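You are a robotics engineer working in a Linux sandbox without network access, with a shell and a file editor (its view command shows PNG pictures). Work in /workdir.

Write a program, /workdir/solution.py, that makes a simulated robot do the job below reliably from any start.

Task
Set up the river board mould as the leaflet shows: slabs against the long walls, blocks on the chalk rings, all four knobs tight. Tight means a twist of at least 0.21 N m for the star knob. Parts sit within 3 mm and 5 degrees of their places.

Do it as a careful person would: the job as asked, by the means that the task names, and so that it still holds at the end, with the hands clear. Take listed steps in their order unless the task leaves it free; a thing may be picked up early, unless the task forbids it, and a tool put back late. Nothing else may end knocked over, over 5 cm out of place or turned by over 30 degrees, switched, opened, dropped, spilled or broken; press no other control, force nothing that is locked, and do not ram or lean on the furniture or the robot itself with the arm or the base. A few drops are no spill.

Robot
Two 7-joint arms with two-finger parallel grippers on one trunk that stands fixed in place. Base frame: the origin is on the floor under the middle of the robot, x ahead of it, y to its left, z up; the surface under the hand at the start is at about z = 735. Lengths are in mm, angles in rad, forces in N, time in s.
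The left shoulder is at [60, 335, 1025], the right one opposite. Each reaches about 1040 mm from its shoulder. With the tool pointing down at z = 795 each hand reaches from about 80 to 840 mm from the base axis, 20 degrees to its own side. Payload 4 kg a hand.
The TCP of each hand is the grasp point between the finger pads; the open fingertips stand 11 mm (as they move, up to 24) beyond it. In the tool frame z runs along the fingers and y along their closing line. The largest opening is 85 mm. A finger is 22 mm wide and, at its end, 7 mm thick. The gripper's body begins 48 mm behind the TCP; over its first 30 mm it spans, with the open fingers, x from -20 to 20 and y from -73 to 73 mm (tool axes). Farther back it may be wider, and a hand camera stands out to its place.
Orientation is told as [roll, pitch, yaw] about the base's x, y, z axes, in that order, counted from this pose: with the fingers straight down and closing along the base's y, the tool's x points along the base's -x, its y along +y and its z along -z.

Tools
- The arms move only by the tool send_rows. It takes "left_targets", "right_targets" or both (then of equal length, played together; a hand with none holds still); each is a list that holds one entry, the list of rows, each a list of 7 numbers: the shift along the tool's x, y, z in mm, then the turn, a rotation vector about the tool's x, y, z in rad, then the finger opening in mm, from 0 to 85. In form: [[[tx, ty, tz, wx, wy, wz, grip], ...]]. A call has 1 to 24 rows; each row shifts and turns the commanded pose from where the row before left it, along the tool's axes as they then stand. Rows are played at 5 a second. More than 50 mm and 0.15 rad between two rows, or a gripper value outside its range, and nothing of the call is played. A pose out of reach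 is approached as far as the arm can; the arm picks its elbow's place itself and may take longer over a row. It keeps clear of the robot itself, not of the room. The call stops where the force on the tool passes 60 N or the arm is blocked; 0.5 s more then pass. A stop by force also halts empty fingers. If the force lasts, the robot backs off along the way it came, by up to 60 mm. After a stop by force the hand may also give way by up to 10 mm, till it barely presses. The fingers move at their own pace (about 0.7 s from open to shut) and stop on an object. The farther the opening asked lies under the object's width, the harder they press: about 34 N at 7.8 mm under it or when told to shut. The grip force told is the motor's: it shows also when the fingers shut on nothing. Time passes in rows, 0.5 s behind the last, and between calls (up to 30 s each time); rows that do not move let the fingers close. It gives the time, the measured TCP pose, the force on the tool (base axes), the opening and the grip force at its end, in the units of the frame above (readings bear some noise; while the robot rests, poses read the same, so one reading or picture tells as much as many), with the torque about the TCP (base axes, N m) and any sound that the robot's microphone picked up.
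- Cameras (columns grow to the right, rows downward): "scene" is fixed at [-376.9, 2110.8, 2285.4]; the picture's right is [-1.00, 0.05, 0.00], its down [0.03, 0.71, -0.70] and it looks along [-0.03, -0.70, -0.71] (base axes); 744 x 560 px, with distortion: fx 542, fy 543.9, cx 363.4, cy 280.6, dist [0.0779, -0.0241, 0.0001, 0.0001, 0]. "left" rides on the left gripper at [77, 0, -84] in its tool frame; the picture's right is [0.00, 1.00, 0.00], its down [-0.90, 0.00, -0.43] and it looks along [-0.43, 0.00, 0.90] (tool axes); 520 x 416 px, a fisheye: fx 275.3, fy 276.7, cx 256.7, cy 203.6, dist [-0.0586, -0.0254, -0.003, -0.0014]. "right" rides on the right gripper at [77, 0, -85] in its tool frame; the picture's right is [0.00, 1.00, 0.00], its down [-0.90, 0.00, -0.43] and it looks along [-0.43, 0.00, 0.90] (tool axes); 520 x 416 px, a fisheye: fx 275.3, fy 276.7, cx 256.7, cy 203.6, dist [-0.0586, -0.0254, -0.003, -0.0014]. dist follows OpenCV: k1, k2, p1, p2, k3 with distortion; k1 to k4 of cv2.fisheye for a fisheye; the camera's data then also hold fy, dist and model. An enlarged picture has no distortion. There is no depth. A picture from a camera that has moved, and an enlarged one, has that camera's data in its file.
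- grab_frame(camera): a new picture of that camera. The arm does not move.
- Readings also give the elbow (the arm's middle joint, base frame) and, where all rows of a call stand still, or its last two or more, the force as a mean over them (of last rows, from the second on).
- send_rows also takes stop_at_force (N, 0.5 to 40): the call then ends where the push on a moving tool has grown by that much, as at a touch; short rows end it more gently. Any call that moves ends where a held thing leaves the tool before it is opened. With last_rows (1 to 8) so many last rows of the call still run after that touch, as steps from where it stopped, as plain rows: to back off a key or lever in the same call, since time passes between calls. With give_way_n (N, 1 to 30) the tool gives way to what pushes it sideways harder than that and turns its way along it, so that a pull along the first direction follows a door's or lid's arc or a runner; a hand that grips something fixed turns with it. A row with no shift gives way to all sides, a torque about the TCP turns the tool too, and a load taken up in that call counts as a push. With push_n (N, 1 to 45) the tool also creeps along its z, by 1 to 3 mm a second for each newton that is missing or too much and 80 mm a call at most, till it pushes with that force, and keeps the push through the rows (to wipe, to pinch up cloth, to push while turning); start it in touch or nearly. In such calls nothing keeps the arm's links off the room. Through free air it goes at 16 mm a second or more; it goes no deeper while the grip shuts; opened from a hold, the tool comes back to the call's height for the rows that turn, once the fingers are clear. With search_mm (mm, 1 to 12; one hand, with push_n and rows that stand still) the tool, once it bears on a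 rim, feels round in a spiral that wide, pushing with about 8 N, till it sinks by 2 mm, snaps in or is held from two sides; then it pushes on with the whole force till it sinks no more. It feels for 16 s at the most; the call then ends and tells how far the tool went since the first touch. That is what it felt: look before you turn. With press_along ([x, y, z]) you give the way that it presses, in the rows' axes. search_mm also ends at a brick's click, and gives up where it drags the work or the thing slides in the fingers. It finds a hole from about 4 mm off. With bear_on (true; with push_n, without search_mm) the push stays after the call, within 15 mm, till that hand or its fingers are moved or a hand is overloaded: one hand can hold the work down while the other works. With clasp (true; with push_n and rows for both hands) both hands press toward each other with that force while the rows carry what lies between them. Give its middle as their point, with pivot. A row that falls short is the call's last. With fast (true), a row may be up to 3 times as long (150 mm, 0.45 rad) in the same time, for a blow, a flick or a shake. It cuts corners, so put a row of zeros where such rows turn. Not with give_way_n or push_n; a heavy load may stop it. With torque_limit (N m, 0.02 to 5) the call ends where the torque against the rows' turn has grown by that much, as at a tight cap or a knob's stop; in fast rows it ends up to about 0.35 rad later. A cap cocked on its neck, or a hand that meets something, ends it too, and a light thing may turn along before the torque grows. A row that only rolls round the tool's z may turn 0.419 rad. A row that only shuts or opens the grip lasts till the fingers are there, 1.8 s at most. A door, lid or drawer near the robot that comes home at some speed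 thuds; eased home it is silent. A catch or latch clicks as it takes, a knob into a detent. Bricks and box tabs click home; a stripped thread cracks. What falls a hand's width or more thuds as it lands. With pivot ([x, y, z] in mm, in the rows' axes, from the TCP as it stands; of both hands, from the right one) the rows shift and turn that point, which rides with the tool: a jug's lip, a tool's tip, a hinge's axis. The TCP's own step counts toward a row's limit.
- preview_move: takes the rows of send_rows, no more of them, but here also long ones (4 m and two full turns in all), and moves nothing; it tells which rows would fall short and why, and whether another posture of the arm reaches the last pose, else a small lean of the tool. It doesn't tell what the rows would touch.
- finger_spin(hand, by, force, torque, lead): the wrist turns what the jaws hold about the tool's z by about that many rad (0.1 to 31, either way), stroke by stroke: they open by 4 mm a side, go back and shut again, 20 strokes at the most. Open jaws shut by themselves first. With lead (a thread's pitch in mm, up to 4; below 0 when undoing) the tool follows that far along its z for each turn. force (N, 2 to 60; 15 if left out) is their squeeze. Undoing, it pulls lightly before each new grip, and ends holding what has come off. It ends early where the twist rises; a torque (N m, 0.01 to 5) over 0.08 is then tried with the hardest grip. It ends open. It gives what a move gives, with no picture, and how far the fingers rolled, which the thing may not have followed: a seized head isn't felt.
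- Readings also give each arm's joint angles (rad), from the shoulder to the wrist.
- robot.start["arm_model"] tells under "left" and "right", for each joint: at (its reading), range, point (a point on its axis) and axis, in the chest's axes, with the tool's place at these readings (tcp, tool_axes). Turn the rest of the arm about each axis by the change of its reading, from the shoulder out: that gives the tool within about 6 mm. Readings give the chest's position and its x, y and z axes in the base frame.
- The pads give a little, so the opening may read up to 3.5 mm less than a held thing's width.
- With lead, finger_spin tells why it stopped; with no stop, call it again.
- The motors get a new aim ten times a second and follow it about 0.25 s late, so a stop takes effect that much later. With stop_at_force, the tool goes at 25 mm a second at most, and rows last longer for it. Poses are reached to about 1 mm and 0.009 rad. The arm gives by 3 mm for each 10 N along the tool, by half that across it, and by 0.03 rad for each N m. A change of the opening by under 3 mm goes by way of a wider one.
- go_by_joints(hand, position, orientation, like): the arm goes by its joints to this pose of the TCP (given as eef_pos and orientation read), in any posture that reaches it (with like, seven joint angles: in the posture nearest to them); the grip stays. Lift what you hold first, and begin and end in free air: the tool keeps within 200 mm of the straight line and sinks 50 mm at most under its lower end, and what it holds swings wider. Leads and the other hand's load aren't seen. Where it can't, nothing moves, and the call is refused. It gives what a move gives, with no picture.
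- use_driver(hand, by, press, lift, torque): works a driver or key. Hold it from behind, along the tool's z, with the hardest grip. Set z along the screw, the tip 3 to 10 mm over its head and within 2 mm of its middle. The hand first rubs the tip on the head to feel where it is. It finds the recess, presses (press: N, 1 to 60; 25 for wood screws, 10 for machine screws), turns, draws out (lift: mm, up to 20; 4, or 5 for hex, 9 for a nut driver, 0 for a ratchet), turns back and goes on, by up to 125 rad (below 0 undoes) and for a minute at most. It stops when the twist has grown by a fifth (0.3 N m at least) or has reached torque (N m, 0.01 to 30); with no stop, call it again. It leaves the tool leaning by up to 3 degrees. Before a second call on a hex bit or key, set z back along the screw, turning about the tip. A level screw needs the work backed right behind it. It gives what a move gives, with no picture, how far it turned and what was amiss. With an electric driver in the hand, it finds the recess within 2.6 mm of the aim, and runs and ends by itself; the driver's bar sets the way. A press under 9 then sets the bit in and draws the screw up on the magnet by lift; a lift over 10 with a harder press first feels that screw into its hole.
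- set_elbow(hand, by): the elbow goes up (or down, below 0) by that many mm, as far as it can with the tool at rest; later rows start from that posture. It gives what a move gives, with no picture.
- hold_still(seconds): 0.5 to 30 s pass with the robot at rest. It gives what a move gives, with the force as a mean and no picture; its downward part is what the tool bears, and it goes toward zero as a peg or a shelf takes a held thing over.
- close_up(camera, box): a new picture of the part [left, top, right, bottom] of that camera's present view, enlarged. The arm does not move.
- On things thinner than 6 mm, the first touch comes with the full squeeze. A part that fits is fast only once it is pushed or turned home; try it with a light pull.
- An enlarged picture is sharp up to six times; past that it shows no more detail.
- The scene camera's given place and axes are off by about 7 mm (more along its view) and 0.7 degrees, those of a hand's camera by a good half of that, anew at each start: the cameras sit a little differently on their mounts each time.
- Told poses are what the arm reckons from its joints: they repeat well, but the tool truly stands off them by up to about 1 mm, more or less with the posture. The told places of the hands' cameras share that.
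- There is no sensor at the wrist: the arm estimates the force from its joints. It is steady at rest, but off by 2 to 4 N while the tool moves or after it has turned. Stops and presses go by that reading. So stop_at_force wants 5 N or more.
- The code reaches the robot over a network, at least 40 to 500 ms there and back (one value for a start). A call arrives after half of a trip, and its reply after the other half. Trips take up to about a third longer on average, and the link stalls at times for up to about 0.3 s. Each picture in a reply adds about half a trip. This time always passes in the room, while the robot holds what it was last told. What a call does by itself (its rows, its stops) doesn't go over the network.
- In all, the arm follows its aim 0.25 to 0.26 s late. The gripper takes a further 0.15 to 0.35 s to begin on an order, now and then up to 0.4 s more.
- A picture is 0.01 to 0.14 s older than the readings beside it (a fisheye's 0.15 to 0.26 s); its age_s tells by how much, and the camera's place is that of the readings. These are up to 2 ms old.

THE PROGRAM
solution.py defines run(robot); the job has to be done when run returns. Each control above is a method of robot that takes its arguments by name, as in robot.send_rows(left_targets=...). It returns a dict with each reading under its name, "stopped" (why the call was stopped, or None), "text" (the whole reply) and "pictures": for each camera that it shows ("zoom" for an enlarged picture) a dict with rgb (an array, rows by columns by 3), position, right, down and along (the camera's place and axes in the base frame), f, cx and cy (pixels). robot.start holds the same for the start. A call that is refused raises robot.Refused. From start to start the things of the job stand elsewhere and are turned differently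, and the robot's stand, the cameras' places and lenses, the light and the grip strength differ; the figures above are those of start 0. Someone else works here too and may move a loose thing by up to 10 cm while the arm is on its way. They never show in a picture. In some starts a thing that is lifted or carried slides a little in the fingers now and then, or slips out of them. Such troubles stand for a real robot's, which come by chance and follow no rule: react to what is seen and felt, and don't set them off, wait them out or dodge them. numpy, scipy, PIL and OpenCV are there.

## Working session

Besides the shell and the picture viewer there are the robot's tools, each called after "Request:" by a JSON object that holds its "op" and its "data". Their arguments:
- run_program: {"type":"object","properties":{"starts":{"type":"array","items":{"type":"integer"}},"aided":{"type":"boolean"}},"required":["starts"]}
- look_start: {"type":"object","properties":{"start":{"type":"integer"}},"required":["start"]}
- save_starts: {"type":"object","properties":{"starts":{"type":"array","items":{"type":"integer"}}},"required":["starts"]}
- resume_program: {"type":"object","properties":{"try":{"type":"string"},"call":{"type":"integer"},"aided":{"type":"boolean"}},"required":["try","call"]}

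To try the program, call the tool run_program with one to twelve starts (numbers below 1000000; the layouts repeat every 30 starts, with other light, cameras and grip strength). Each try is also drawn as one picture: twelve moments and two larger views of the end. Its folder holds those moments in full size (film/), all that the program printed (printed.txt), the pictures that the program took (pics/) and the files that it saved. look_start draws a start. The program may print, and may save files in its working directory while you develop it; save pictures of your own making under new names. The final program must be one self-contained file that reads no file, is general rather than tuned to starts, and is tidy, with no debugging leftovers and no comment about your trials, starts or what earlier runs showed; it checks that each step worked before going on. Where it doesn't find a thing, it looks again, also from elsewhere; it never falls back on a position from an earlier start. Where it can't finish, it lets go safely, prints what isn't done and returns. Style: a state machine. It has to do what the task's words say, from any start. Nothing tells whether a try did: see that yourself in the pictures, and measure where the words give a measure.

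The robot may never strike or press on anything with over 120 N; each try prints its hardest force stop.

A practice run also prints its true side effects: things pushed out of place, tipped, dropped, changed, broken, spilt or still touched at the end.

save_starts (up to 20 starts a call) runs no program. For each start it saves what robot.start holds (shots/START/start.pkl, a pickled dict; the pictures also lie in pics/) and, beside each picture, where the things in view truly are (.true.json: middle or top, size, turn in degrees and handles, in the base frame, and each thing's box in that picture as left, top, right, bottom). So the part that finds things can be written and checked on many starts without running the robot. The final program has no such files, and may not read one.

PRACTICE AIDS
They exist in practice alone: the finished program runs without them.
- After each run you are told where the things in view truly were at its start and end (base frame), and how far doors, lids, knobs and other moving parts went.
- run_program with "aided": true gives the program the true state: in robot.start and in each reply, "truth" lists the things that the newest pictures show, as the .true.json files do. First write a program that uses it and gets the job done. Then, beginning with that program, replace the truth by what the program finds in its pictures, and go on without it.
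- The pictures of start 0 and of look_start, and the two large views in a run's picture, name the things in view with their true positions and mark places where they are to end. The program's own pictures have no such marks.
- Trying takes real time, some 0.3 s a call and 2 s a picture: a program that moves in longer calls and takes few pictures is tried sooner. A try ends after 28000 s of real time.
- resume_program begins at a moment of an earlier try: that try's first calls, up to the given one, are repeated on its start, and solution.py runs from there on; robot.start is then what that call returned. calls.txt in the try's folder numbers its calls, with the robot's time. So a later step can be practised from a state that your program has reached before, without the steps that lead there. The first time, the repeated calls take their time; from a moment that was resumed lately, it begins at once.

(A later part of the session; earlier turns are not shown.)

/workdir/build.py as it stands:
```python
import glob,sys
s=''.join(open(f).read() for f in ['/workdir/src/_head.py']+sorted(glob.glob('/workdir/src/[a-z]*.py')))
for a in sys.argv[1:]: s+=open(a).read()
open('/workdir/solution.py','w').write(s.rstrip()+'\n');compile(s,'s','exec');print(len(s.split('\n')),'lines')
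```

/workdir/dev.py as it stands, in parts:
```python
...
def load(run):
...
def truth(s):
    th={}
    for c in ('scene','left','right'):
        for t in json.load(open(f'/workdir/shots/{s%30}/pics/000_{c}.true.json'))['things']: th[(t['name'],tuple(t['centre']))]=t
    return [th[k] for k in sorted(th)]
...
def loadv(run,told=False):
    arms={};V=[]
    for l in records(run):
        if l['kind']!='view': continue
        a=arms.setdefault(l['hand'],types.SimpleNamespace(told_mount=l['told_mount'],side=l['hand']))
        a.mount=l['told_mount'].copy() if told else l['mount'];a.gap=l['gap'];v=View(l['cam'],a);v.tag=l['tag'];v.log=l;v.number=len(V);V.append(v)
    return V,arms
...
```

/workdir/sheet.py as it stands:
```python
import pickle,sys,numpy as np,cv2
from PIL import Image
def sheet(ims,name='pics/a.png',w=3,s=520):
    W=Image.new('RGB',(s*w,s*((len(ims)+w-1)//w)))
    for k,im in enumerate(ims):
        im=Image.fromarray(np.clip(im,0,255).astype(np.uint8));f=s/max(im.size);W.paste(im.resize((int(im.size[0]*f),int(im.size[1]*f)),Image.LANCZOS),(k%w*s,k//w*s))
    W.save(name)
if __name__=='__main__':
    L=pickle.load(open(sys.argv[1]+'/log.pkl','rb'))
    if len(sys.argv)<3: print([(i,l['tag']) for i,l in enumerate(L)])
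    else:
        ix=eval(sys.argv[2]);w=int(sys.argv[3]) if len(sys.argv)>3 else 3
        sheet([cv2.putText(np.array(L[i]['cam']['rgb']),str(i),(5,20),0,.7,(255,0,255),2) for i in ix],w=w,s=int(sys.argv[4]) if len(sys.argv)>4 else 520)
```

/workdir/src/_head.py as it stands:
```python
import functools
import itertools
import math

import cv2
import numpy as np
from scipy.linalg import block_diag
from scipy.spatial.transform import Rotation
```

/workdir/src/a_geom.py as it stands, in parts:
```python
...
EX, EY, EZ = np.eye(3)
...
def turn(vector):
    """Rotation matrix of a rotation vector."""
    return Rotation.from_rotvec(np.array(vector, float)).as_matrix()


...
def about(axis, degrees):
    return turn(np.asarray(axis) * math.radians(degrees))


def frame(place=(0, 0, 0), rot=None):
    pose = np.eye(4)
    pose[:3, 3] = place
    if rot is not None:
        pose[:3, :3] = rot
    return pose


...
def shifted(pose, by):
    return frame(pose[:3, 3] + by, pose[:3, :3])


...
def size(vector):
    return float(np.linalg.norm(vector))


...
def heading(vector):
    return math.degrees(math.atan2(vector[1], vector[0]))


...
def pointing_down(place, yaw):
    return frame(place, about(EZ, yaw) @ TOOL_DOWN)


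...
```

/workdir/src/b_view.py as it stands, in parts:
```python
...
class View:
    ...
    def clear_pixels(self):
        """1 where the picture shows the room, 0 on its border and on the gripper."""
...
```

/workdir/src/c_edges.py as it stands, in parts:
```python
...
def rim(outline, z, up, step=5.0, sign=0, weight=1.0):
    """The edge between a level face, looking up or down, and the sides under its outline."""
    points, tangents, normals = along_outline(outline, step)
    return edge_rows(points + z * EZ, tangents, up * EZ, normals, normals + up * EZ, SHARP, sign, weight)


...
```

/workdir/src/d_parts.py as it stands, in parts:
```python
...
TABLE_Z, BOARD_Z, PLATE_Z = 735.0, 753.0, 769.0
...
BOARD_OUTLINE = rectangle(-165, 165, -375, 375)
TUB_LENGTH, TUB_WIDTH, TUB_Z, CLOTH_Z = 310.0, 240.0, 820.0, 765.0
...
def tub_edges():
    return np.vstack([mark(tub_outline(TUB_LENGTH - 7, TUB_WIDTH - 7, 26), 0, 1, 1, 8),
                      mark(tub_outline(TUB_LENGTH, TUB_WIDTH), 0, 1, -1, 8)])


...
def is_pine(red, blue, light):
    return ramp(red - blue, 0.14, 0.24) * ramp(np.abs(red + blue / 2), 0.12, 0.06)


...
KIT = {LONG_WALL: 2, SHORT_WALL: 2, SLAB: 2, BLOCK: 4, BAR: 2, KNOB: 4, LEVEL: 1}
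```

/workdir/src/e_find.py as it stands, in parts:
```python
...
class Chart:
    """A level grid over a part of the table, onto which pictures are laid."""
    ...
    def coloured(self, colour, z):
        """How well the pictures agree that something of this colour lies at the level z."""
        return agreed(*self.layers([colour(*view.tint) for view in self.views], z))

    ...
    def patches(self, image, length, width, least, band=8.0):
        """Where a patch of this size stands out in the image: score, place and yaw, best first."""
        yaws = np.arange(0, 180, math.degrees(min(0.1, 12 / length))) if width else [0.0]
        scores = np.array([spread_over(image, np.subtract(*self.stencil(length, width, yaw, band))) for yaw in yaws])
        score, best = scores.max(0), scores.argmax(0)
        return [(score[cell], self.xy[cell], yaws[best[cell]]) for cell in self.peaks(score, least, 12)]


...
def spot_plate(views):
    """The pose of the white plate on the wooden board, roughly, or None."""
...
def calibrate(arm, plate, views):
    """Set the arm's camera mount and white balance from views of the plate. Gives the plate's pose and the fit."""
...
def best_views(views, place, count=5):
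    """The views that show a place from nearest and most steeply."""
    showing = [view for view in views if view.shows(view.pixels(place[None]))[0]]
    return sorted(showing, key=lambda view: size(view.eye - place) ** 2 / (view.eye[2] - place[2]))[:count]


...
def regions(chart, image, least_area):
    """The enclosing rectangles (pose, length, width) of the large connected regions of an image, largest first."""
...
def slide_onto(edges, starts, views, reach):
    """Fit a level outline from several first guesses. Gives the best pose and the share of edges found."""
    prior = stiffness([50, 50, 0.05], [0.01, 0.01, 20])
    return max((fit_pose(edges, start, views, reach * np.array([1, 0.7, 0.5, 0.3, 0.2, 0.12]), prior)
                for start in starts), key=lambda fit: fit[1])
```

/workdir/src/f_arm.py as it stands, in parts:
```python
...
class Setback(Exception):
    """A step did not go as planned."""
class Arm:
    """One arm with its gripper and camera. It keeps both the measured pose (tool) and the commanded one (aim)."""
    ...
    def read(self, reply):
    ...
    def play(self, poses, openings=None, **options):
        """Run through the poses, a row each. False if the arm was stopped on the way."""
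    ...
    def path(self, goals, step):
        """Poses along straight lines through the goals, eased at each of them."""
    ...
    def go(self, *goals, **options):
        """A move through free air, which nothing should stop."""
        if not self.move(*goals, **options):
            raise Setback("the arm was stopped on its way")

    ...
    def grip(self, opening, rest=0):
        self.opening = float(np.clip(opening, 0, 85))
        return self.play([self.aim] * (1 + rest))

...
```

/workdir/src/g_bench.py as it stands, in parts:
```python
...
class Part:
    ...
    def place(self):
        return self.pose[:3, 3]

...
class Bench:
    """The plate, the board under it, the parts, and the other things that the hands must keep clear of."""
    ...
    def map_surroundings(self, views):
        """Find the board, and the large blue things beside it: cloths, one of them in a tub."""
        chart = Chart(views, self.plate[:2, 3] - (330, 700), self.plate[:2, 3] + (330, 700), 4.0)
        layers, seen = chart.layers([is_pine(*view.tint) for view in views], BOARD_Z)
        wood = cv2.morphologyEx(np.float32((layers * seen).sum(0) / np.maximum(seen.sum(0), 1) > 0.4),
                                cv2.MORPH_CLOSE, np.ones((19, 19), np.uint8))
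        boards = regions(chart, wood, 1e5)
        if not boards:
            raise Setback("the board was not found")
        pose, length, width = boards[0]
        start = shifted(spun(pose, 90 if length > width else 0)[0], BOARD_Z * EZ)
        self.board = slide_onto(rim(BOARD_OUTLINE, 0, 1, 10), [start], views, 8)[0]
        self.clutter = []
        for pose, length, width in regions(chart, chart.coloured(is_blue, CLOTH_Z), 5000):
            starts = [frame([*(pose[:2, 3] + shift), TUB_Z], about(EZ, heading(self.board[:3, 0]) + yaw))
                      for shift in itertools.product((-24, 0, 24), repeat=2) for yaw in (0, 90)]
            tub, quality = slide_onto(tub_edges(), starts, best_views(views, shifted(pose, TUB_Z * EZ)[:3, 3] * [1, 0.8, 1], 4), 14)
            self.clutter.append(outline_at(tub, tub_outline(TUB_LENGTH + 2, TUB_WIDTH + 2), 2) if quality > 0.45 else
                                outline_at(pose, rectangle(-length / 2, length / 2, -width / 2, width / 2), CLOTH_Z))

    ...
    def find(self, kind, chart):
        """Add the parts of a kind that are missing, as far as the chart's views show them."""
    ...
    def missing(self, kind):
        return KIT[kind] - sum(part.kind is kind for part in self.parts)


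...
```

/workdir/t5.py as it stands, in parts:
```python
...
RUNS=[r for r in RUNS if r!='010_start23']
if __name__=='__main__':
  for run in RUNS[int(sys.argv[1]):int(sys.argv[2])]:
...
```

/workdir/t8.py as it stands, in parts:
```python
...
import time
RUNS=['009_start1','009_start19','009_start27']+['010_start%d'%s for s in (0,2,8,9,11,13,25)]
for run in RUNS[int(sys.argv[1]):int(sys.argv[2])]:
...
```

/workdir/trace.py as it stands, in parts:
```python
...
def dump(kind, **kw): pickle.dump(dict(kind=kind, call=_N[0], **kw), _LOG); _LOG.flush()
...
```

```bash
cd /workdir; cut -c1-400 runs/013_start5/out.txt | sed 's/ E \[[^]]*\]//; s/q \[.* \([^ ]*\) *\] /q7 \1 /' | cut -c1-260
```

```text
 #1 379.1 __init__<run<run r [462.2, -60.6, 861.7] [-0.005, -0.002, 0.005] F [0.5, -0.8, 0.3] M [0.32, -0.03, -0.05] gap 31.9 26.0 q7 2.04  
[462.2 -60.6 861.7] yaw -179.7 up [   0.2   -0.5 -100. ] 2.039 31.9
 #2 384.6 press<run<run r [461.3, -60.0, 855.9] [-0.002, 0.002, 3.082] F [2.5, 0.9, 4.2] M [0.84, 0.81, -0.12] gap 31.9 26.2 q7 -0.61  
 #3 386.7 grip<run<run r [461.2, -60.0, 855.9] [-0.003, 0.002, 3.081] F [4.8, -0.3, -0.3] M [0.82, 0.74, -0.04] gap 42.0 0.1 q7 -0.61  
 #4 389.7 roll<run<run r [462.2, -60.9, 852.9] [0.001, -0.004, -0.272] F [1.9, -1.5, -0.4] M [0.34, 0.26, -0.1] gap 42.0 0.1 q7 1.52  
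 #5 390.9 grip<run<run r [462.1, -59.9, 852.5] [0.0, -0.002, -0.274] F [2.3, 1.0, -0.3] M [0.48, 0.15, -0.08] gap 31.2 15.0 q7 1.52  
 #6 396.5 roll<run<run r [461.9, -59.8, 851.6] [0.0, -0.003, 0.993] F [2.0, 3.4, -1.5] M [0.2, 0.07, -0.26] gap 30.7 14.4 q7   
 view 0 run<run<<module> r zoom
 #8 397.8 grip<run<run r [461.6, -60.7, 852.9] [-0.002, 0.005, 0.993] F [1.3, 1.5, -2.1] M [0.13, 0.11, -0.29] gap 42.0 0.1 q7 -1.91  
 #9 401.8 roll<run<run r [461.7, -60.6, 853.1] [0.003, -0.004, -0.686] F [0.0, 0.8, -1.2] M [-0.02, -0.04, -0.11] gap 42.0 0.0 q7 1.08  
 #10 403.6 grip<run<run r [461.8, -60.3, 852.9] [0.0, -0.005, -0.686] F [0.6, -0.2, -1.8] M [0.35, -0.03, -0.09] gap 31.7 14.4 q7 1.08  
 #11 404.7 roll<run<run r [461.6, -60.5, 852.7] [-0.004, -0.002, -1.072] F [2.8, 2.6, 1.0] M [-0.36, 0.28, 0.05] gap 31.7 14.2 q7 0.84 stopped in row 2 (right hand): the torque grew by the amount asked; the commanded pose is now the measured one stopped in row
STOP 1
 #12 405.9 grip<run<run r [461.6, -60.4, 852.7] [-0.004, 0.0, -1.061] F [1.7, 2.1, -0.2] M [-0.33, 0.3, 0.22] gap 42.5 0.1 q7 0.85  
 #13 407.6 grip<run<run r [461.7, -60.4, 852.8] [-0.004, 0.0, -1.061] F [1.1, 2.2, 0.4] M [-0.36, 0.24, 0.22] gap 31.7 25.8 q7 0.85  
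 #14 413.0 roll<run<run r [461.2, -60.5, 852.6] [-0.005, -0.002, -2.262] F [-1.7, 1.6, 2.0] M [0.02, 0.15, -0.18] gap 31.2 25.8 q7 -0.15  
 #15 414.2 grip<run<run r [461.8, -60.8, 852.8] [-0.004, -0.002, -2.262] F [0.2, 0.0, 2.6] M [0.15, 0.0, -0.36] gap 42.5 0.0 q7 -0.15  
 view 1 run<run<<module> r zoom
 #17 415.2 grip<run<run r [461.7, -60.7, 852.9] [-0.004, -0.002, -2.262] F [0.4, 0.3, 2.3] M [0.14, 0.04, -0.34] gap 42.5 0.0 q7 -0.15  
 #18 418.0 roll<run<run r [461.4, -61.1, 852.6] [0.003, 0.004, 0.252] F [-3.3, -2.0, 1.3] M [0.01, -0.47, -0.05] gap 42.0 0.0 q7 1.94  
 #19 419.8 grip<run<run r [461.4, -60.0, 852.4] [0.005, 0.005, 0.25] F [-4.6, -1.3, 1.6] M [0.12, -0.29, -0.11] gap 28.8 7.4 q7 1.94  
 #20 424.1 roll<run<run r [461.2, -60.1, 851.4] [0.002, 0.0, 1.511] F [1.0, 3.4, -1.1] M [-0.08, 0.55, -0.24] gap 27.6 5.1 q7   
 #21 425.3 grip<run<run r [462.5, -60.3, 852.9] [0.002, 0.0, 1.513] F [3.1, 2.6, -0.7] M [0.02, 0.54, -0.21] gap 42.5 0.1 q7   
 #22 428.6 roll<run<run r [462.7, -60.8, 852.6] [-0.003, 0.003, -1.005] F [3.1, 2.8, -0.4] M [-0.26, 0.37, -0.11] gap 42.5 0.0 q7 0.71  
 #23 430.8 grip<run<run r [461.7, -60.3, 852.7] [-0.002, 0.0, -1.005] F [2.7, 1.8, -0.7] M [-0.24, 0.34, -0.18] gap 31.9 15.6 q7 0.71  
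 #24 434.2 roll<run<run r [460.4, -60.0, 852.0] [-0.007, -0.004, -3.138] F [-0.2, 0.8, 1.2] M [0.43, 0.22, -0.15] gap 31.9 15.1 q7 -0.47 stopped in row 6 (right hand): the torque grew by the amount asked; the commanded pose is now the measured one stopped in r
STOP 3
 #25 435.4 grip<run<run r [460.5, -60.0, 852.1] [-0.007, -0.003, -3.136] F [0.9, -0.3, 0.7] M [0.42, 0.15, -0.12] gap 42.0 0.0 q7 -0.47  
 #26 438.5 roll<run<run r [461.2, -60.4, 852.1] [0.009, 0.007, -0.206] F [-2.0, 2.6, 0.7] M [-0.44, -0.33, 0.09] gap 42.0 0.2 q7 1.56  
 #27 439.7 grip<run<run r [461.1, -59.9, 852.0] [0.009, 0.007, -0.208] F [-1.8, 2.9, 0.8] M [-0.3, -0.41, 0.19] gap 31.7 25.8 q7 1.56  
 #28 445.6 roll<run<run r [461.2, -59.8, 851.8] [0.0, 0.007, -1.408] F [4.5, 0.4, -2.0] M [0.57, 0.39, -0.21] gap 31.7 25.8 q7 0.52  
 #29 447.1 grip<run<run r [460.3, -59.8, 852.5] [0.0, 0.007, -1.408] F [1.6, -1.8, -1.8] M [0.7, 0.38, -0.08] gap 41.5 0.0 q7 0.52  
 view 2 run<run<<module> r zoom
 #31 448.0 grip<run<run r [460.3, -59.8, 852.4] [0.0, 0.007, -1.408] F [1.6, -1.7, -1.8] M [0.7, 0.37, -0.08] gap 41.5 0.1 q7 0.52  
 #32 450.6 roll<run<run r [460.7, -60.2, 852.1] [0.012, 0.0, 0.688] F [-1.6, -3.2, -0.4] M [0.4, -0.44, -0.05] gap 41.5 0.1 q7 2.36  
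 #33 452.6 grip<run<run r [460.7, -60.1, 852.1] [0.007, 0.0, 0.686] F [-2.3, -3.4, -0.6] M [0.41, -0.54, 0.09] gap 31.7 15.4 q7 2.35  
 #34 456.9 roll<run<run r [460.7, -60.5, 851.6] [-0.002, -0.009, 1.946] F [6.8, -0.2, 0.8] M [0.4, 1.05, -0.15] gap 31.7 14.8 q7   
 #35 458.1 grip<run<run r [460.5, -59.6, 851.9] [-0.002, -0.008, 1.955] F [5.0, 1.6, 0.6] M [0.26, 1.04, -0.19] gap 41.5 0.2 q7 -0.99  
 #36 460.8 roll<run<run r [461.0, -60.1, 852.1] [0.002, 0.011, -0.984] F [3.3, 2.4, -0.4] M [0.15, 0.72, -0.2] gap 41.5 0.1 q7 0.83  
 #37 462.6 grip<run<run r [460.8, -59.6, 852.4] [-0.003, 0.009, -0.984] F [3.1, 0.8, 3.0] M [0.19, 0.86, -0.28] gap 31.9 15.6 q7 0.83  
 #38 464.1 roll<run<run r [460.8, -59.8, 851.9] [-0.012, 0.005, -2.147] F [1.1, 2.6, -0.9] M [0.0, 0.06, 0.01] gap 31.9 15.4 q7  stopped in row 4 (right hand): the torque grew by the amount asked; the commanded pose is now the measured one stopped in row 4 (ri
STOP 5
 #39 465.6 grip<run<run r [460.8, -59.8, 851.9] [-0.012, 0.005, -2.138] F [0.4, 0.8, -2.1] M [0.03, 0.13, 0.11] gap 42.5 0.0 q7   
 #40 467.1 grip<run<run r [460.8, -59.8, 851.9] [-0.012, 0.005, -2.138] F [0.0, 0.7, -1.8] M [0.0, 0.02, 0.08] gap 31.9 25.8 q7   
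 #41 473.3 roll<run<run r [460.7, -59.9, 851.7] [-0.016, -0.007, 2.949] F [1.9, -0.7, 2.5] M [0.2, 0.31, 0.06] gap 31.9 26.0 q7 -0.77  
 #42 474.5 grip<run<run r [460.7, -59.9, 851.8] [-0.016, -0.007, 2.941] F [1.6, 0.0, 3.2] M [0.14, 0.25, -0.07] gap 42.0 0.0 q7 -0.78  
 view 3 run<run<<module> r zoom
 #44 475.4 grip<run<run r [460.7, -59.9, 851.7] [-0.016, -0.007, 2.941] F [1.7, 0.0, 3.4] M [0.17, 0.26, -0.07] gap 42.0 0.0 q7 -0.78  
 #45 478.7 roll<run<run r [461.3, -60.4, 852.3] [0.021, 0.01, 0.005] F [-2.4, 0.1, 1.4] M [-0.14, -0.5, 0.18] gap 42.0 0.0 q7 1.73  
 #46 479.9 grip<run<run r [460.7, -59.6, 852.3] [0.016, 0.007, 0.005] F [-3.2, -0.7, 1.6] M [-0.15, -0.77, 0.15] gap 30.7 15.1 q7 1.73  
 #47 484.7 roll<run<run r [460.2, -60.5, 851.5] [0.011, -0.012, 1.269] F [3.7, -1.9, 0.6] M [0.31, 0.78, -0.16] gap 30.5 13.1 q7 -1.67  
 #48 485.9 grip<run<run r [460.8, -59.5, 852.2] [0.011, -0.012, 1.269] F [4.9, 0.8, 1.2] M [0.29, 0.88, -0.24] gap 42.5 0.0 q7 -1.67  
 #49 489.6 roll<run<run r [461.2, -59.6, 852.4] [0.007, 0.018, -0.827] F [3.1, 1.5, 0.2] M [-0.06, 0.56, -0.1] gap 42.5 0.0 q7 0.95  
 #50 490.8 grip<run<run r [460.9, -60.0, 851.9] [0.005, 0.017, -0.831] F [3.2, 1.6, 0.2] M [-0.04, 0.52, -0.07] gap 30.0 12.0 q7 0.95  
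 #51 495.2 roll<run<run r [460.3, -60.0, 852.3] [0.019, 0.0, 0.431] F [-3.0, -1.8, -0.5] M [-0.08, -0.07, -0.1] gap 27.6 7.0 q7 -2.45  
 #52 496.4 grip<run<run r [461.3, -60.4, 852.3] [0.019, 0.0, 0.44] F [-0.9, 0.5, 0.4] M [-0.04, -0.1, -0.1] gap 42.5 0.0 q7 -2.44  
 #53 500.8 roll<run<run r [461.4, -60.3, 852.1] [0.009, 0.014, -0.824] F [-0.5, -0.9, -0.7] M [0.21, 0.19, -0.08] gap 42.5 0.1 q7 0.93  
 #54 502.2 grip<run<run r [460.9, -60.1, 851.9] [0.007, 0.014, -0.834] F [-1.3, -1.1, -0.3] M [0.18, 0.02, -0.06] gap 30.5 14.2 q7 0.92  
 #55 504.8 roll<run<run r [460.7, -59.7, 851.4] [-0.017, -0.011, 2.95] F [4.6, -0.8, 1.4] M [0.1, 0.39, -0.05] gap 28.1 9.3 q7 -0.57 stopped in row 7 (right hand): the torque grew by the amount asked; the commanded pose is now the measured one stopped in row 7
STOP 8
 #56 505.8 grip<run<run r [459.8, -59.3, 851.3] [-0.016, -0.011, 2.948] F [3.4, -0.1, 0.2] M [0.1, 0.35, -0.25] gap 42.7 0.0 q7 -0.57  
 #57 508.7 roll<run<run r [461.0, -60.0, 851.5] [0.019, 0.018, -0.405] F [-1.2, 0.7, -0.2] M [-0.07, -0.32, -0.06] gap 42.7 0.0 q7   
 #58 510.1 grip<run<run r [460.7, -59.7, 851.3] [0.017, 0.018, -0.405] F [-1.4, -0.1, 2.3] M [0.08, -0.22, -0.1] gap 30.7 25.8 q7   
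 #59 511.3 roll<run<run r [460.6, -59.6, 851.4] [0.016, 0.018, -0.471] F [0.3, -0.4, 0.1] M [-0.21, -0.01, -0.01] gap 30.5 25.7 q7 1.35 stopped in row 3 (right hand): the torque grew by the amount asked; the commanded pose is now the measured one stopped in ro
 #60 512.9 run<run<<module> r [460.6, -59.6, 851.4] [0.016, 0.018, -0.468] F [1.1, -0.8, 1.2] M [-0.28, 0.14, 0.17] gap 30.5 25.5 q7 1.35  
 #61 514.1 grip<run<run r [460.6, -59.7, 851.3] [0.016, 0.017, -0.476] F [0.5, -0.2, 0.3] M [-0.18, -0.07, 0.14] gap 42.5 0.1 q7 1.34  
 view 4 run<run<<module> r zoom
 #63 515.1 grip<run<run r [460.6, -59.6, 851.4] [0.016, 0.017, -0.476] F [0.6, -0.1, 0.2] M [-0.24, -0.05, 0.14] gap 42.5 0.2 q7 1.34  
 #64 516.9 roll<run<run r [461.3, -59.9, 851.4] [0.028, -0.011, 0.784] F [-3.3, -2.3, 0.6] M [-0.11, -0.5, 0.23] gap 42.5 0.0 q7 2.42  
 #65 518.1 grip<run<run r [460.6, -59.2, 850.9] [0.026, -0.009, 0.782] F [-4.1, -2.7, 0.1] M [-0.01, -0.67, 0.29] gap 28.1 7.1 q7 2.42  
 #66 519.0 roll<run<run r [460.5, -59.2, 850.8] [0.02, -0.007, 0.766] F [1.6, 1.0, -0.1] M [-0.3, 0.34, -0.14] gap 28.1 7.6 q7  stopped in row 1 (right hand): the torque grew by the amount asked; the commanded pose is now the measured one stopped in row 1 (rig
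STOP 9
 #67 520.2 grip<run<run r [460.5, -59.2, 850.8] [0.02, -0.009, 0.766] F [2.3, 1.3, -0.7] M [-0.24, 0.37, -0.04] gap 41.5 0.2 q7   
 #68 521.9 grip<run<run r [460.4, -59.2, 850.8] [0.02, -0.009, 0.766] F [1.7, 0.8, -0.7] M [-0.23, 0.18, -0.02] gap 28.1 26.4 q7   
 #69 522.9 roll<run<run r [460.5, -59.2, 850.8] [0.021, -0.007, 0.748] F [1.0, -0.1, 1.2] M [-0.08, 0.28, -0.36] gap 28.1 25.4 q7 2.39 stopped in row 2 (right hand): the torque grew by the amount asked; the commanded pose is now the measured one stopped in row
 #70 524.5 run<run<<module> r [460.5, -59.2, 850.8] [0.019, -0.007, 0.754] F [-0.2, 0.9, -0.4] M [-0.51, -0.17, 0.06] gap 27.6 25.6 q7 2.39  
 #71 525.6 grip<run<run r [460.5, -59.2, 850.9] [0.019, -0.007, 0.754] F [0.1, -0.2, -0.6] M [-0.14, -0.03, 0.01] gap 42.0 0.1 q7 2.39  
 view 5 run<run<<module> r zoom
```

```bash
cd /workdir; tail -3 runs/013_start5/calls.txt; cat > x8.py <<'E'


def run(robot):
    robot.start=dict(robot.start,pictures=robot.grab_frame(camera='right')['pictures'])
    a=Arm(robot,'right');a.opening=42
    c=np.array([460.5,-59.6,851.5]);y=math.degrees(0.754)
    a.go(pointing_down(c,y-60),rest=2)
    def step(d,tag):
        a.play([a.aim@frame(rot=turn(EZ*d))]*3)
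    for k in range(5): step(0.04,'free')
    a.go(pointing_down(c,y-60),rest=2)
    a.grip(0,1)
    a.play([a.aim@frame(rot=turn(-EZ*0.1*(k+1))) for k in range(7)])
    for k in range(60):
        step(0.05,'tight')
        if 'crack' in a.report: break
    a.grip(42)
E
python build.py x8.py trace.py
```

```text
321 524.5 s hold_still
322 525.6 s send_rows
323 525.8 s close_up
1062 lines
```

Request:
{"op": "resume_program", "data": {"try": "013_start5", "call": 322}}

```text
start 5: the program ran to its end; ended at 615 s after 71 calls; force stops 0; side effects: none; picture: runs/014_start5/film.png
truly, at the start (base frame, mm): long mould wall middle [490.0, 175.0, 773.0], turned -180.0 degrees; short mould wall middle [389.0, 273.0, 773.0], turned 0.0 degrees; live-edge walnut slab middle [510.0, -232.0, 764.0], turned 0.0 degrees; clamp bar middle [510.0, 325.0, 758.0], turned 0.0 degrees; long mould wall middle [490.0, 225.0, 773.0], turned -180.0 degrees; short mould wall middle [551.0, 273.0, 773.0], turned 0.0 degrees; live-edge walnut slab middle [510.0, -312.0, 764.0], turned 0.0 degrees; clamp bar middle [510.0, -381.0, 758.0], turned 0.0 degrees; hold-down block middle [411.0, 130.0, 762.0], turned -32.0 degrees; hold-down block middle [386.0, 25.0, 762.0], turned -11.0 degrees; hold-down block middle [396.0, -87.0, 762.0], turned 69.0 degrees; hold-down block middle [386.0, -152.0, 762.0], turned 127.0 degrees; round spirit level middle [355.0, -276.0, 760.0], turned 63.0 degrees; star knob middle [315.0, 139.0, 763.0], turned 76.0 degrees; star knob middle [338.0, 29.0, 763.0], turned -90.0 degrees; star knob middle [307.0, -36.0, 763.0], turned 102.0 degrees
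truly, at the end (base frame, mm): long mould wall middle [460.0, -5.0, 789.0], turned -90.0 degrees; short mould wall middle [529.0, 104.0, 789.0], turned 0.0 degrees; live-edge walnut slab middle [492.0, -4.0, 780.0], turned -90.0 degrees; clamp bar middle [529.0, 49.0, 814.0], turned 0.0 degrees; long mould wall middle [598.0, -5.0, 789.0], turned 90.0 degrees; short mould wall middle [526.0, -114.0, 789.0], turned 0.0 degrees; live-edge walnut slab middle [545.0, -3.0, 780.0], turned 87.0 degrees; clamp bar middle [529.0, -60.0, 814.0], turned -1.0 degrees; hold-down block middle [571.0, 49.0, 800.0], turned -34.0 degrees; hold-down block middle [488.0, 50.0, 800.0], turned -11.0 degrees; hold-down block middle [577.0, -61.0, 781.0], turned 87.0 degrees; hold-down block middle [488.0, -61.0, 800.0], turned 126.0 degrees; round spirit level middle [355.0, -276.0, 760.0], turned 63.0 degrees; star knob middle [315.0, 139.0, 763.0], turned 76.0 degrees; star knob middle [338.0, 29.0, 763.0], turned -90.0 degrees; star knob middle [307.0, -36.0, 763.0], turned 102.0 degrees
real 15646-15818 cpu 1 calls 71 pics 0
```

```bash
cd /workdir; cut -c1-400 runs/014_start5/out.txt | sed 's/ E \[[^]]*\]//; s/q \[[^]]*\]//; s/step<run<run//' | cut -c1-200
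```

```text
 #1 525.6 __init__<run<run r [460.7, -59.2, 851.1] [0.019, -0.007, 0.754] F [0.1, -0.2, -0.6] M [-0.14, -0.03, 0.01] gap 42.0 0.0   
 #2 528.6 go<run<run r [460.8, -59.6, 851.6] [0.004, -0.002, -0.297] F [3.3, 0.2, -0.4] M [0.17, 0.44, -0.11] gap 42.0 0.0   
 #3 529.8  r [460.8, -59.6, 851.6] [0.003, -0.002, -0.332] F [3.3, 0.2, -1.0] M [0.31, 0.38, -0.03] gap 42.0 0.1   
 #4 531.0  r [460.7, -59.5, 851.5] [0.004, -0.002, -0.372] F [4.0, 0.5, -1.7] M [0.26, 0.52, -0.06] gap 42.0 0.0   
 #5 532.2  r [460.7, -59.5, 851.4] [0.004, -0.002, -0.412] F [3.3, 0.4, 0.1] M [0.2, 0.41, -0.08] gap 42.0 0.1   
 #6 533.4  r [460.6, -59.5, 851.3] [0.003, 0.0, -0.454] F [2.8, 1.4, 0.6] M [0.11, 0.41, 0.0] gap 42.0 0.1   
 #7 534.6  r [460.5, -59.6, 852.1] [0.004, 0.0, -0.496] F [3.4, 1.6, -0.1] M [0.17, 0.64, -0.17] gap 42.0 0.1   
 #8 536.2 go<run<run r [460.2, -59.5, 851.4] [0.003, 0.0, -0.298] F [1.5, 1.9, 0.5] M [-0.06, 0.13, -0.27] gap 42.0 0.0   
 #9 537.8 grip<run<run r [460.3, -59.2, 851.6] [0.005, 0.0, -0.298] F [3.0, 3.8, 0.7] M [-0.43, 0.25, -0.22] gap 27.6 25.8   
 #10 539.8 run<run<<module> r [460.6, -58.9, 851.6] [0.004, 0.0, 0.405] F [1.2, -1.3, -0.1] M [0.03, 0.18, -0.21] gap 27.6 25.6   
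 #11 541.0  r [460.6, -59.0, 851.6] [0.003, 0.0, 0.358] F [0.8, 2.0, 0.4] M [-0.36, 0.06, 0.08] gap 27.6 26.1   
 #12 542.2  r [460.6, -59.0, 851.5] [0.003, 0.0, 0.307] F [1.1, 1.0, -0.3] M [-0.05, 0.11, 0.11] gap 27.6 26.0   
 #13 543.4  r [460.6, -59.0, 851.5] [0.004, 0.0, 0.256] F [2.1, 0.7, -2.1] M [-0.02, 0.32, -0.15] gap 27.6 26.1   
 #14 544.6  r [460.6, -59.0, 851.5] [0.003, 0.0, 0.208] F [1.4, 1.5, -1.1] M [-0.11, 0.22, -0.32] gap 27.6 26.1   
 #15 545.8  r [460.6, -59.0, 851.5] [0.004, 0.0, 0.157] F [1.7, 0.2, -0.7] M [0.14, 0.23, -0.11] gap 27.6 25.6   
 #16 547.0  r [460.6, -59.0, 851.5] [0.003, 0.0, 0.108] F [1.6, 0.6, 0.5] M [0.09, 0.3, -0.06] gap 27.6 25.7   
 #17 548.2  r [460.6, -59.1, 851.5] [0.003, 0.0, 0.058] F [1.4, 2.2, -0.1] M [-0.11, 0.22, 0.08] gap 27.6 26.2   
 #18 549.4  r [460.6, -59.1, 851.5] [0.004, 0.0, 0.011] F [1.5, 1.8, -0.4] M [-0.14, 0.06, 0.12] gap 27.6 25.6   
 #19 550.6  r [460.5, -59.1, 851.5] [0.004, 0.0, -0.04] F [2.0, 0.4, 0.0] M [0.14, 0.09, 0.04] gap 27.6 25.7   
 #20 551.8  r [460.5, -59.1, 851.5] [0.003, 0.0, -0.091] F [0.6, 0.9, 0.3] M [0.23, 0.19, 0.0] gap 27.6 25.8   
 #21 553.0  r [460.5, -59.1, 851.5] [0.003, -0.002, -0.14] F [1.4, 0.1, -0.4] M [0.19, 0.13, -0.05] gap 27.6 26.0   
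 #22 554.2  r [460.5, -59.1, 851.5] [0.001, -0.002, -0.189] F [3.1, 0.3, -0.9] M [0.02, 0.45, 0.01] gap 27.6 25.9   
 #23 555.4  r [460.5, -59.1, 851.5] [0.002, 0.0, -0.239] F [2.4, 1.1, -1.3] M [0.39, 0.06, 0.06] gap 27.6 25.8   
 #24 556.6  r [460.5, -59.1, 851.5] [0.002, -0.002, -0.288] F [5.2, 1.2, -0.1] M [0.08, 0.77, -0.14] gap 27.6 25.9   
 #25 557.8  r [460.5, -59.1, 851.5] [0.002, 0.0, -0.337] F [1.8, 0.5, 1.0] M [0.42, 0.09, 0.2] gap 27.6 25.7   
 #26 559.0  r [460.5, -59.1, 851.4] [0.002, 0.0, -0.387] F [1.2, -0.6, 1.2] M [0.35, 0.31, 0.15] gap 27.6 26.3   
 #27 560.2  r [460.5, -59.1, 851.4] [0.0, 0.0, -0.433] F [1.6, 1.0, 0.0] M [0.3, 0.08, 0.28] gap 28.1 25.6   
 #28 561.4  r [460.5, -59.1, 851.4] [0.0, 0.0, -0.484] F [0.3, -0.3, 2.0] M [0.33, -0.12, 0.44] gap 28.1 24.9   
 #29 562.6  r [460.5, -59.1, 851.4] [0.0, 0.0, -0.531] F [1.4, 0.3, -0.6] M [0.38, 0.0, 0.48] gap 28.1 26.2   
 #30 563.8  r [460.5, -59.1, 851.3] [-0.002, 0.0, -0.579] F [0.9, -0.2, 0.3] M [0.36, -0.14, 0.54] gap 28.1 25.8   
 #31 565.0  r [460.5, -59.1, 851.3] [-0.002, 0.0, -0.629] F [2.5, 0.0, 2.4] M [0.04, 0.58, 0.48] gap 28.1 25.9   
 #32 566.2  r [460.5, -59.1, 851.2] [-0.002, 0.0, -0.675] F [3.3, -0.2, 1.8] M [0.16, 0.55, 0.62] gap 28.1 26.1   
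 #33 567.4  r [460.4, -59.1, 851.2] [-0.002, 0.0, -0.726] F [3.7, 0.6, -0.9] M [0.14, 0.38, 0.39] gap 28.3 26.1   
 #34 568.6  r [460.2, -58.9, 851.1] [-0.002, 0.0, -0.777] F [3.7, 2.0, -0.8] M [0.12, 0.87, 0.35] gap 28.8 25.8   
 #35 569.8  r [460.3, -59.0, 851.1] [-0.002, 0.002, -0.827] F [4.2, 2.7, 0.3] M [0.09, 0.93, 0.29] gap 29.3 25.5   
 #36 571.0  r [460.0, -58.9, 851.1] [-0.004, 0.003, -0.876] F [2.9, 2.2, 0.2] M [0.34, 0.97, 0.11] gap 30.0 26.0   
 #37 572.4  r [460.3, -59.3, 851.2] [0.0, 0.002, -0.932] F [3.5, -0.3, 0.1] M [0.53, 0.59, 0.28] gap 30.5 25.3   
 #38 573.6  r [460.3, -59.3, 851.1] [-0.002, 0.002, -0.983] F [4.5, 0.1, -0.5] M [0.24, 0.9, 0.27] gap 30.7 26.3   
 #39 575.5  r [460.2, -59.2, 851.2] [-0.003, 0.003, -1.037] F [4.3, 1.3, -0.4] M [0.08, 0.79, 0.3] gap 31.2 25.6   
 #40 576.7  r [460.3, -59.3, 851.2] [-0.003, 0.003, -1.08] F [3.6, 1.5, -0.5] M [0.16, 0.47, 0.25] gap 31.7 25.8   
 #41 577.9  r [460.0, -58.9, 851.3] [-0.002, -0.002, -1.133] F [4.5, 1.2, -0.2] M [0.16, 0.87, 0.05] gap 31.7 26.0   
 #42 579.1  r [460.2, -59.1, 851.4] [-0.002, -0.001, -1.181] F [3.8, 0.2, 0.1] M [0.38, 0.44, 0.0] gap 31.9 25.6   
 #43 580.3  r [460.1, -59.1, 851.5] [0.0, 0.002, -1.236] F [3.5, 0.5, -0.2] M [0.23, 0.48, -0.17] gap 31.9 25.8   
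 #44 581.5  r [460.1, -59.0, 851.6] [-0.002, 0.001, -1.284] F [3.7, 2.1, -0.1] M [0.04, 0.96, -0.09] gap 31.9 26.1   
 #45 582.7  r [460.1, -59.1, 851.7] [-0.003, 0.002, -1.339] F [4.0, 0.7, 0.3] M [0.4, 0.69, -0.05] gap 31.9 26.1   
 #46 583.9  r [460.2, -59.2, 851.8] [-0.005, 0.002, -1.387] F [4.4, 0.8, -0.4] M [0.19, 0.97, -0.11] gap 31.7 25.7   
 #47 585.1  r [460.2, -59.0, 851.9] [-0.005, 0.003, -1.436] F [3.4, 1.5, 0.0] M [0.4, 0.44, 0.0] gap 31.7 26.0   
 #48 586.3  r [460.1, -59.3, 852.1] [-0.003, 0.002, -1.492] F [3.8, 0.8, 0.7] M [0.19, 0.88, -0.02] gap 31.2 25.7   
 #49 588.2  r [460.1, -59.1, 852.1] [-0.004, 0.002, -1.541] F [4.7, 1.1, 1.4] M [0.28, 1.05, -0.45] gap 30.7 25.2   
 #50 589.4  r [460.1, -59.1, 852.1] [-0.005, 0.0, -1.592] F [4.2, 1.6, 2.7] M [0.22, 0.98, -0.29] gap 30.5 25.7   
 #51 590.6  r [460.1, -59.4, 852.1] [-0.005, 0.0, -1.642] F [4.5, 0.6, 2.3] M [0.38, 0.84, -0.2] gap 29.5 26.0   
 #52 591.8  r [460.1, -59.2, 852.0] [-0.002, 0.002, -1.697] F [3.2, 0.7, -0.1] M [0.51, 0.93, -0.37] gap 29.3 26.0   
 #53 593.0  r [460.1, -59.5, 852.0] [-0.003, 0.0, -1.748] F [4.1, 1.1, 0.9] M [0.2, 1.01, -0.38] gap 28.3 25.8   
 #54 594.2  r [460.1, -59.3, 852.1] [-0.003, 0.0, -1.784] F [5.0, 2.4, 0.2] M [0.41, 0.66, -0.07] gap 27.6 25.6   
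 #55 595.4  r [460.1, -59.1, 852.0] [-0.004, 0.002, -1.818] F [6.3, 4.7, 1.5] M [0.38, 0.62, 0.36] gap 28.1 25.7   
 #56 596.6  r [460.1, -59.2, 852.0] [-0.004, 0.005, -1.873] F [5.6, 3.6, 0.5] M [0.33, 0.94, 0.26] gap 28.1 25.5   
 #57 597.8  r [460.0, -59.2, 851.9] [-0.004, 0.005, -1.922] F [6.3, 1.3, 0.9] M [0.23, 0.99, 0.57] gap 28.8 25.7   
 #58 599.0  r [460.1, -59.2, 851.9] [-0.005, 0.005, -1.97] F [3.5, 1.3, 0.4] M [0.47, 0.99, 0.32] gap 29.3 25.4   
 #59 600.2  r [460.0, -59.2, 851.8] [-0.005, 0.007, -2.03] F [6.4, 0.9, 0.5] M [0.57, 1.27, 0.13] gap 30.0 25.6   
 #60 601.4  r [460.1, -59.1, 851.7] [-0.002, 0.002, -2.077] F [5.0, 2.2, 1.0] M [0.36, 1.34, -0.03] gap 30.5 26.0   
 #61 602.6  r [460.0, -59.2, 851.7] [-0.004, 0.002, -2.131] F [5.4, 2.5, 0.5] M [0.17, 1.0, 0.13] gap 30.7 25.8   
 #62 603.8  r [459.9, -59.4, 851.6] [-0.005, 0.0, -2.173] F [3.8, 1.2, 0.0] M [0.5, 0.92, 0.13] gap 31.2 25.2   
 #63 605.0  r [460.0, -59.3, 851.5] [-0.005, 0.002, -2.232] F [1.1, 1.4, 0.7] M [0.28, 0.76, 0.36] gap 31.7 25.8   
 #64 606.2  r [460.0, -59.3, 851.4] [-0.007, 0.002, -2.278] F [3.2, -0.1, 0.4] M [0.48, 0.75, 0.34] gap 31.7 25.5   
 #65 607.4  r [460.0, -59.3, 851.4] [-0.005, 0.004, -2.327] F [2.4, -0.2, -0.1] M [0.56, 0.73, 0.01] gap 31.9 25.9   
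 #66 608.5  r [460.0, -59.3, 851.4] [-0.007, 0.003, -2.379] F [3.9, 0.5, -0.5] M [0.49, 0.81, 0.02] gap 31.9 26.0   
 #67 609.7  r [460.3, -59.0, 851.3] [-0.005, 0.0, -2.431] F [3.8, 2.0, -2.3] M [0.65, 1.0, -0.1] gap 31.9 25.8   
 #68 610.9  r [459.7, -59.5, 851.3] [-0.007, 0.002, -2.484] F [3.9, 2.0, -0.8] M [0.77, 1.27, -0.22] gap 31.9 26.4   
 #69 612.1  r [459.6, -59.5, 851.0] [-0.003, 0.004, -2.534] F [3.8, 2.4, -0.4] M [0.62, 0.91, -0.07] gap 31.7 25.7   
 #70 613.3  r [459.3, -59.8, 851.0] [-0.007, 0.0, -2.588] F [1.4, 3.3, 1.3] M [0.47, 0.95, 0.06] gap 31.7 25.9   
 #71 614.5 grip<run<run r [460.2, -60.4, 851.2] [0.0, 0.005, -2.59] F [5.0, 1.0, 1.2] M [0.35, 0.94, -0.14] gap 42.5 0.0   
```

```bash
cd /workdir && cat > t9.py <<'E'
from dev import *
import time,os
RUNS=['009_start1','009_start19','009_start27']+['010_start%d'%s for s in (0,2,8,9,11,13,25)]
def prep(run):
    V,arms=loadv(run,True);f='pics/cal_%s.pkl'%run
    if not os.path.exists(f):
        p0=spot_plate(V[:2]);d={}
        for h,a in arms.items():
            p,q=calibrate(a,p0,[v for v in V if v.arm is a and v.tool[2,3]<950]);d[h]=(a.mount,a.white)
        pickle.dump((p,d),open(f,'wb'))
    p,d=pickle.load(open(f,'rb'))
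    for h,a in arms.items(): a.mount,a.white=d[h]
    for v in V: v.clear=v.clear_pixels()
    return p,[v for v in V if v.lens.get('model')=='fisheye']
if __name__=='__main__':
  for run in RUNS:
    p,views=prep(run);t=time.time()
    chart = Chart(views, p[:2, 3] - (330, 700), p[:2, 3] + (330, 700), 6.0)
    layers, seen = chart.layers([is_pine(*view.tint) for view in views], BOARD_Z)
    wood=(layers*seen).sum(0)/np.maximum(seen.sum(0),1)
    s,xy,yaw=chart.patches(wood,330,750,0.1,18)[0]
    b,q=slide_onto(rim(BOARD_OUTLINE,0,1,10),[frame([*xy,BOARD_Z],about(EZ,yaw))],views,8)
    o=[]
    chart = Chart(views, p[:2, 3] - (330, 700), p[:2, 3] + (330, 700), 4.0)
    for pose,l,w in regions(chart, chart.coloured(is_blue, CLOTH_Z), 5000):
        starts = [frame([*(pose[:2, 3] + shift), TUB_Z], about(EZ, heading(b[:3, 0]) + yaw)) for shift in itertools.product((-24, 0, 24), repeat=2) for yaw in (0, 90)]
        vs=best_views(views, shifted(pose, TUB_Z * EZ)[:3, 3] * [1, 0.8, 1], 4)
        tub,qq=slide_onto(tub_edges(),starts,vs,14)
        o+=[(pose-p)[:2,3].round(),round(l),round(w),(tub-p)[:2,3].round(),round(qq,2),round(slide_onto(tub_edges(),[p@frame([155,510,51])],vs,8)[1],2),'|']
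    print(run,round(s,2),xy-p[:2,3],round(yaw),(b-p)[:2,3],round(heading(b[:3,0]),1),round(q,2),*o,round(time.time()-t,1))
E
python t9.py
```

```text
009_start1 0.5 [-60. -22.] 0 [-61.02 -19.9 ] 0.1 0.65 [ 164. -560.] 280 316 [ 149. -567.] 0.23 0.0 | [154. 522.] 164 208 [154. 509.] 0.66 0.65 | 2.1
009_start19 0.51 [-60. -22.] 0 [-60.09 -19.16] -0.1 0.66 [ 161. -562.] 281 318 [ 151. -563.] 0.34 0.51 | [163. 525.] 169 207 [156. 510.] 0.73 0.72 | 1.6
009_start27 0.52 [-60. -22.] 0 [-59.89 -19.3 ] -0.1 0.69 [ 164. -560.] 280 316 [ 149. -551.] 0.2 0.47 | [169. 526.] 218 208 [156. 510.] 0.69 0.69 | 2.1
010_start0 0.5 [-60. -22.] 0 [-60.8  -20.92] -0.0 0.65 [ 160. -562.] 276 316 [ 148. -560.] 0.2 0.49 | [154. 518.] 172 208 [155. 508.] 0.58 0.58 | 2.1
010_start2 0.53 [-60. -22.] 0 [-59.35 -19.65] -0.0 0.7 [ 164. -560.] 280 316 [ 138. -534.] 0.23 0.49 | [156. 522.] 172 212 [156. 511.] 0.64 0.63 | 1.8
010_start8 0.51 [-60. -22.] 0 [-60.12 -20.04] -0.0 0.62 [ 164. -560.] 280 316 [ 144. -532.] 0.25 0.0 | [160. 520.] 184 212 [158. 506.] 0.72 0.71 | 1.9
010_start9 0.53 [-60. -22.] 0 [-59.41 -18.75] -0.2 0.65 [ 158. -563.] 281 314 [ 148. -566.] 0.23 0.39 | [172. 510.] 187 203 [155. 509.] 0.52 0.51 | 1.9
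010_start11 0.52 [-60. -22.] 0 [-60.12 -19.17] -0.0 0.67 [ 164. -560.] 280 316 [ 149. -549.] 0.22 0.45 | [173. 517.] 228 212 [156. 510.] 0.75 0.75 | 1.7
010_start13 0.52 [-60. -22.] 0 [-59.65 -19.87] -0.1 0.66 [ 158. -562.] 276 312 [ 142. -529.] 0.24 0.46 | [160. 552.] 240 220 [189. 544.] 0.6 0.66 | 1.8
010_start25 0.52 [-60. -22.] 0 [-59.61 -20.26] -0.1 0.64 [ 164. -560.] 280 316 [ 144. -531.] 0.19 0.49 | [161. 522.] 164 203 [155. 508.] 0.51 0.5 | 2.0
```

```bash
cd /workdir && python - <<'E'
s=open('src/g_bench.py').read()
a=s.index("        chart = Chart(views, self.plate[:2, 3] - (330, 700)");b=s.index("        self.clutter = []\n        for pose")
s=s[:a]+'''        chart = Chart(views, self.plate[:2, 3] - (330, 700), self.plate[:2, 3] + (330, 700), 5.0)
        layers, seen = chart.layers([is_pine(*view.tint) for view in views], BOARD_Z)
        boards = chart.patches((layers * seen).sum(0) / np.maximum(seen.sum(0), 1), *np.ptp(BOARD_OUTLINE, axis=0), 0.2, 18)
        if not boards:
            raise Setback("the board was not found")
        _, xy, yaw = boards[0]
        self.board = slide_onto(rim(BOARD_OUTLINE, 0, 1, 10), [frame([*xy, BOARD_Z], about(EZ, yaw))], views, 8)[0]
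'''+s[b:]
s=s.replace("itertools.product((-24, 0, 24), repeat=2)","itertools.product(range(-44, 45, 22), repeat=2)").replace("if quality > 0.45 else","if quality > 0.42 else")
open('src/g_bench.py','w').write(s)
E
cat > t10.py <<'E'
from t9 import *
import re
RUNS=RUNS[int(sys.argv[1]):int(sys.argv[2])]
for run in RUNS:
    p,views=prep(run);t=time.time();B=Bench(p);B.map_surroundings(views);t1=time.time()
    chart=Chart(views,p[:2,3]-(265,540),p[:2,3]+(200,560),3.0)
    for k in KIT: B.find(k,chart)
    T=truth(int(run.split('start')[1]));o=[]
    for q in B.parts:
        d=min(T,key=lambda t:size(t['centre']-q.place));e=q.place-d['centre']
        if size(e)>3.5 or abs(d['tilt']%180-q.tilt)>4: o.append(f"{q.kind.name} {q.place.round()} err {e.round()} tilt {q.tilt:.0f}/{d['tilt']}")
    print(run,(B.board-p)[:2,3].round(),[(c.mean(0)-p[:3,3]).round() for c in B.clutter],round(t1-t),round(time.time()-t1),'missing',[k.name for k in KIT if B.missing(k)],o)
E
(python t10.py 0 5 > a.txt & python t10.py 5 10 > b.txt; wait; cat a.txt b.txt)
```

```text
009_start1 [-61. -20.] [array([ 163., -560.,   -4.]), array([154., 509.,  53.])] 2 11 missing [] ['knob [ 337. -103.  763.] err [ 24. -58.  -0.] tilt 0/0', 'knob [288.  -2. 745.] err [-1. -3. -4.] tilt 0/90', 'knob [310. -47. 745.] err [ -3.  -2. -18.] tilt 0/0']
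009_start19 [-60. -19.] [array([ 162., -560.,   -4.]), array([156., 510.,  53.])] 3 9 missing [] ['knob [ 351. -158.  763.] err [64. 70. 12.] tilt 0/90', 'spirit level [ 285. -228.  742.] err [-2.  0. -9.] tilt 0/90']
009_start27 [-60. -19.] [array([ 163., -560.,   -4.]), array([156., 510.,  53.])] 3 9 missing [] ['knob [ 282. -185.  763.] err [-35.  66.   3.] tilt 0/0']
010_start0 [-61. -21.] [array([ 162., -562.,   -4.]), array([155., 508.,  53.])] 3 10 missing [] ['knob [ 366. -244.  763.] err [ -42. -105.   -0.] tilt 0/0', 'spirit level [339. 134. 742.] err [-2. -1. -9.] tilt 0/90']
010_start2 [-59. -20.] [array([ 162., -560.,   -4.]), array([156., 511.,  53.])] 3 10 missing [] ['knob [383. 149. 745.] err [-1. -1. -4.] tilt 0/90', 'knob [409.  15. 745.] err [ -6.  -1. -18.] tilt 0/0', 'knob [ 408. -124.  745.] err [-30. -87. -18.] tilt 0/0']
010_start8 [-60. -20.] [array([ 162., -560.,   -4.]), array([158., 506.,  53.])] 2 9 missing [] ['long wall [641. 123. 767.] err [ 1. -2. -6.] tilt 1/0', 'short wall [806. 212. 749.] err [ 5. -2. -6.] tilt 3/0', 'clamp bar [541. 324. 740.] err [ 4. -1.  0.] tilt 0/0', 'knob [ 475. -193.  763.] err [-71. -30.   1.] tilt 0/0']
010_start9 [-59. -19.] [array([ 163., -560.,   -4.]), array([155., 509.,  53.])] 3 11 missing [] ['knob [ 392. -164.  763.] err [ 13. -85.  -0.] tilt 0/0', 'spirit level [ 520. -371.  742.] err [-0. -3. -9.] tilt 0/90']
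010_start11 [-60. -19.] [array([ 162., -560.,   -4.]), array([156., 510.,  53.])] 3 11 missing [] ['knob [333. -41. 745.] err [-3. -3. -3.] tilt 0/57', 'knob [ 357. -181.  745.] err [ -2.  -1. -18.] tilt 0/0', 'knob [ 358. -238.  745.] err [ -1. -58. -18.] tilt 0/0']
010_start13 [-60. -20.] [array([ 160., -563.,   -4.]), array([155., 510.,  53.])] 2 11 missing [] ['short wall [556. 325. 755.] err [  5.   2. -18.] tilt 0/0', 'clamp bar [418. 444. 740.] err [ -2.   4. -11.] tilt 0/10', 'knob [305. -19. 745.] err [ 12. -55.  -6.] tilt 0/47', 'knob [314. 188. 745.] err [ -3.  -2. -18.] tilt 0/0', 'spirit level [295.  37. 742.] err [ 2.  1. -9.] tilt 0/47']
010_start25 [-60. -20.] [array([ 162., -560.,   -4.]), array([155., 508.,  53.])] 3 10 missing [] ['long wall [396. 138. 755.] err [  4.  -3. -18.] tilt 0/0', 'knob [ 287. -177.  763.] err [-63. -53.   1.] tilt 0/0', 'knob [232.   4. 745.] err [-4. -0. -4.] tilt 0/90', 'knob [259.  89. 745.] err [ -1.  -1. -18.] tilt 0/0']
```

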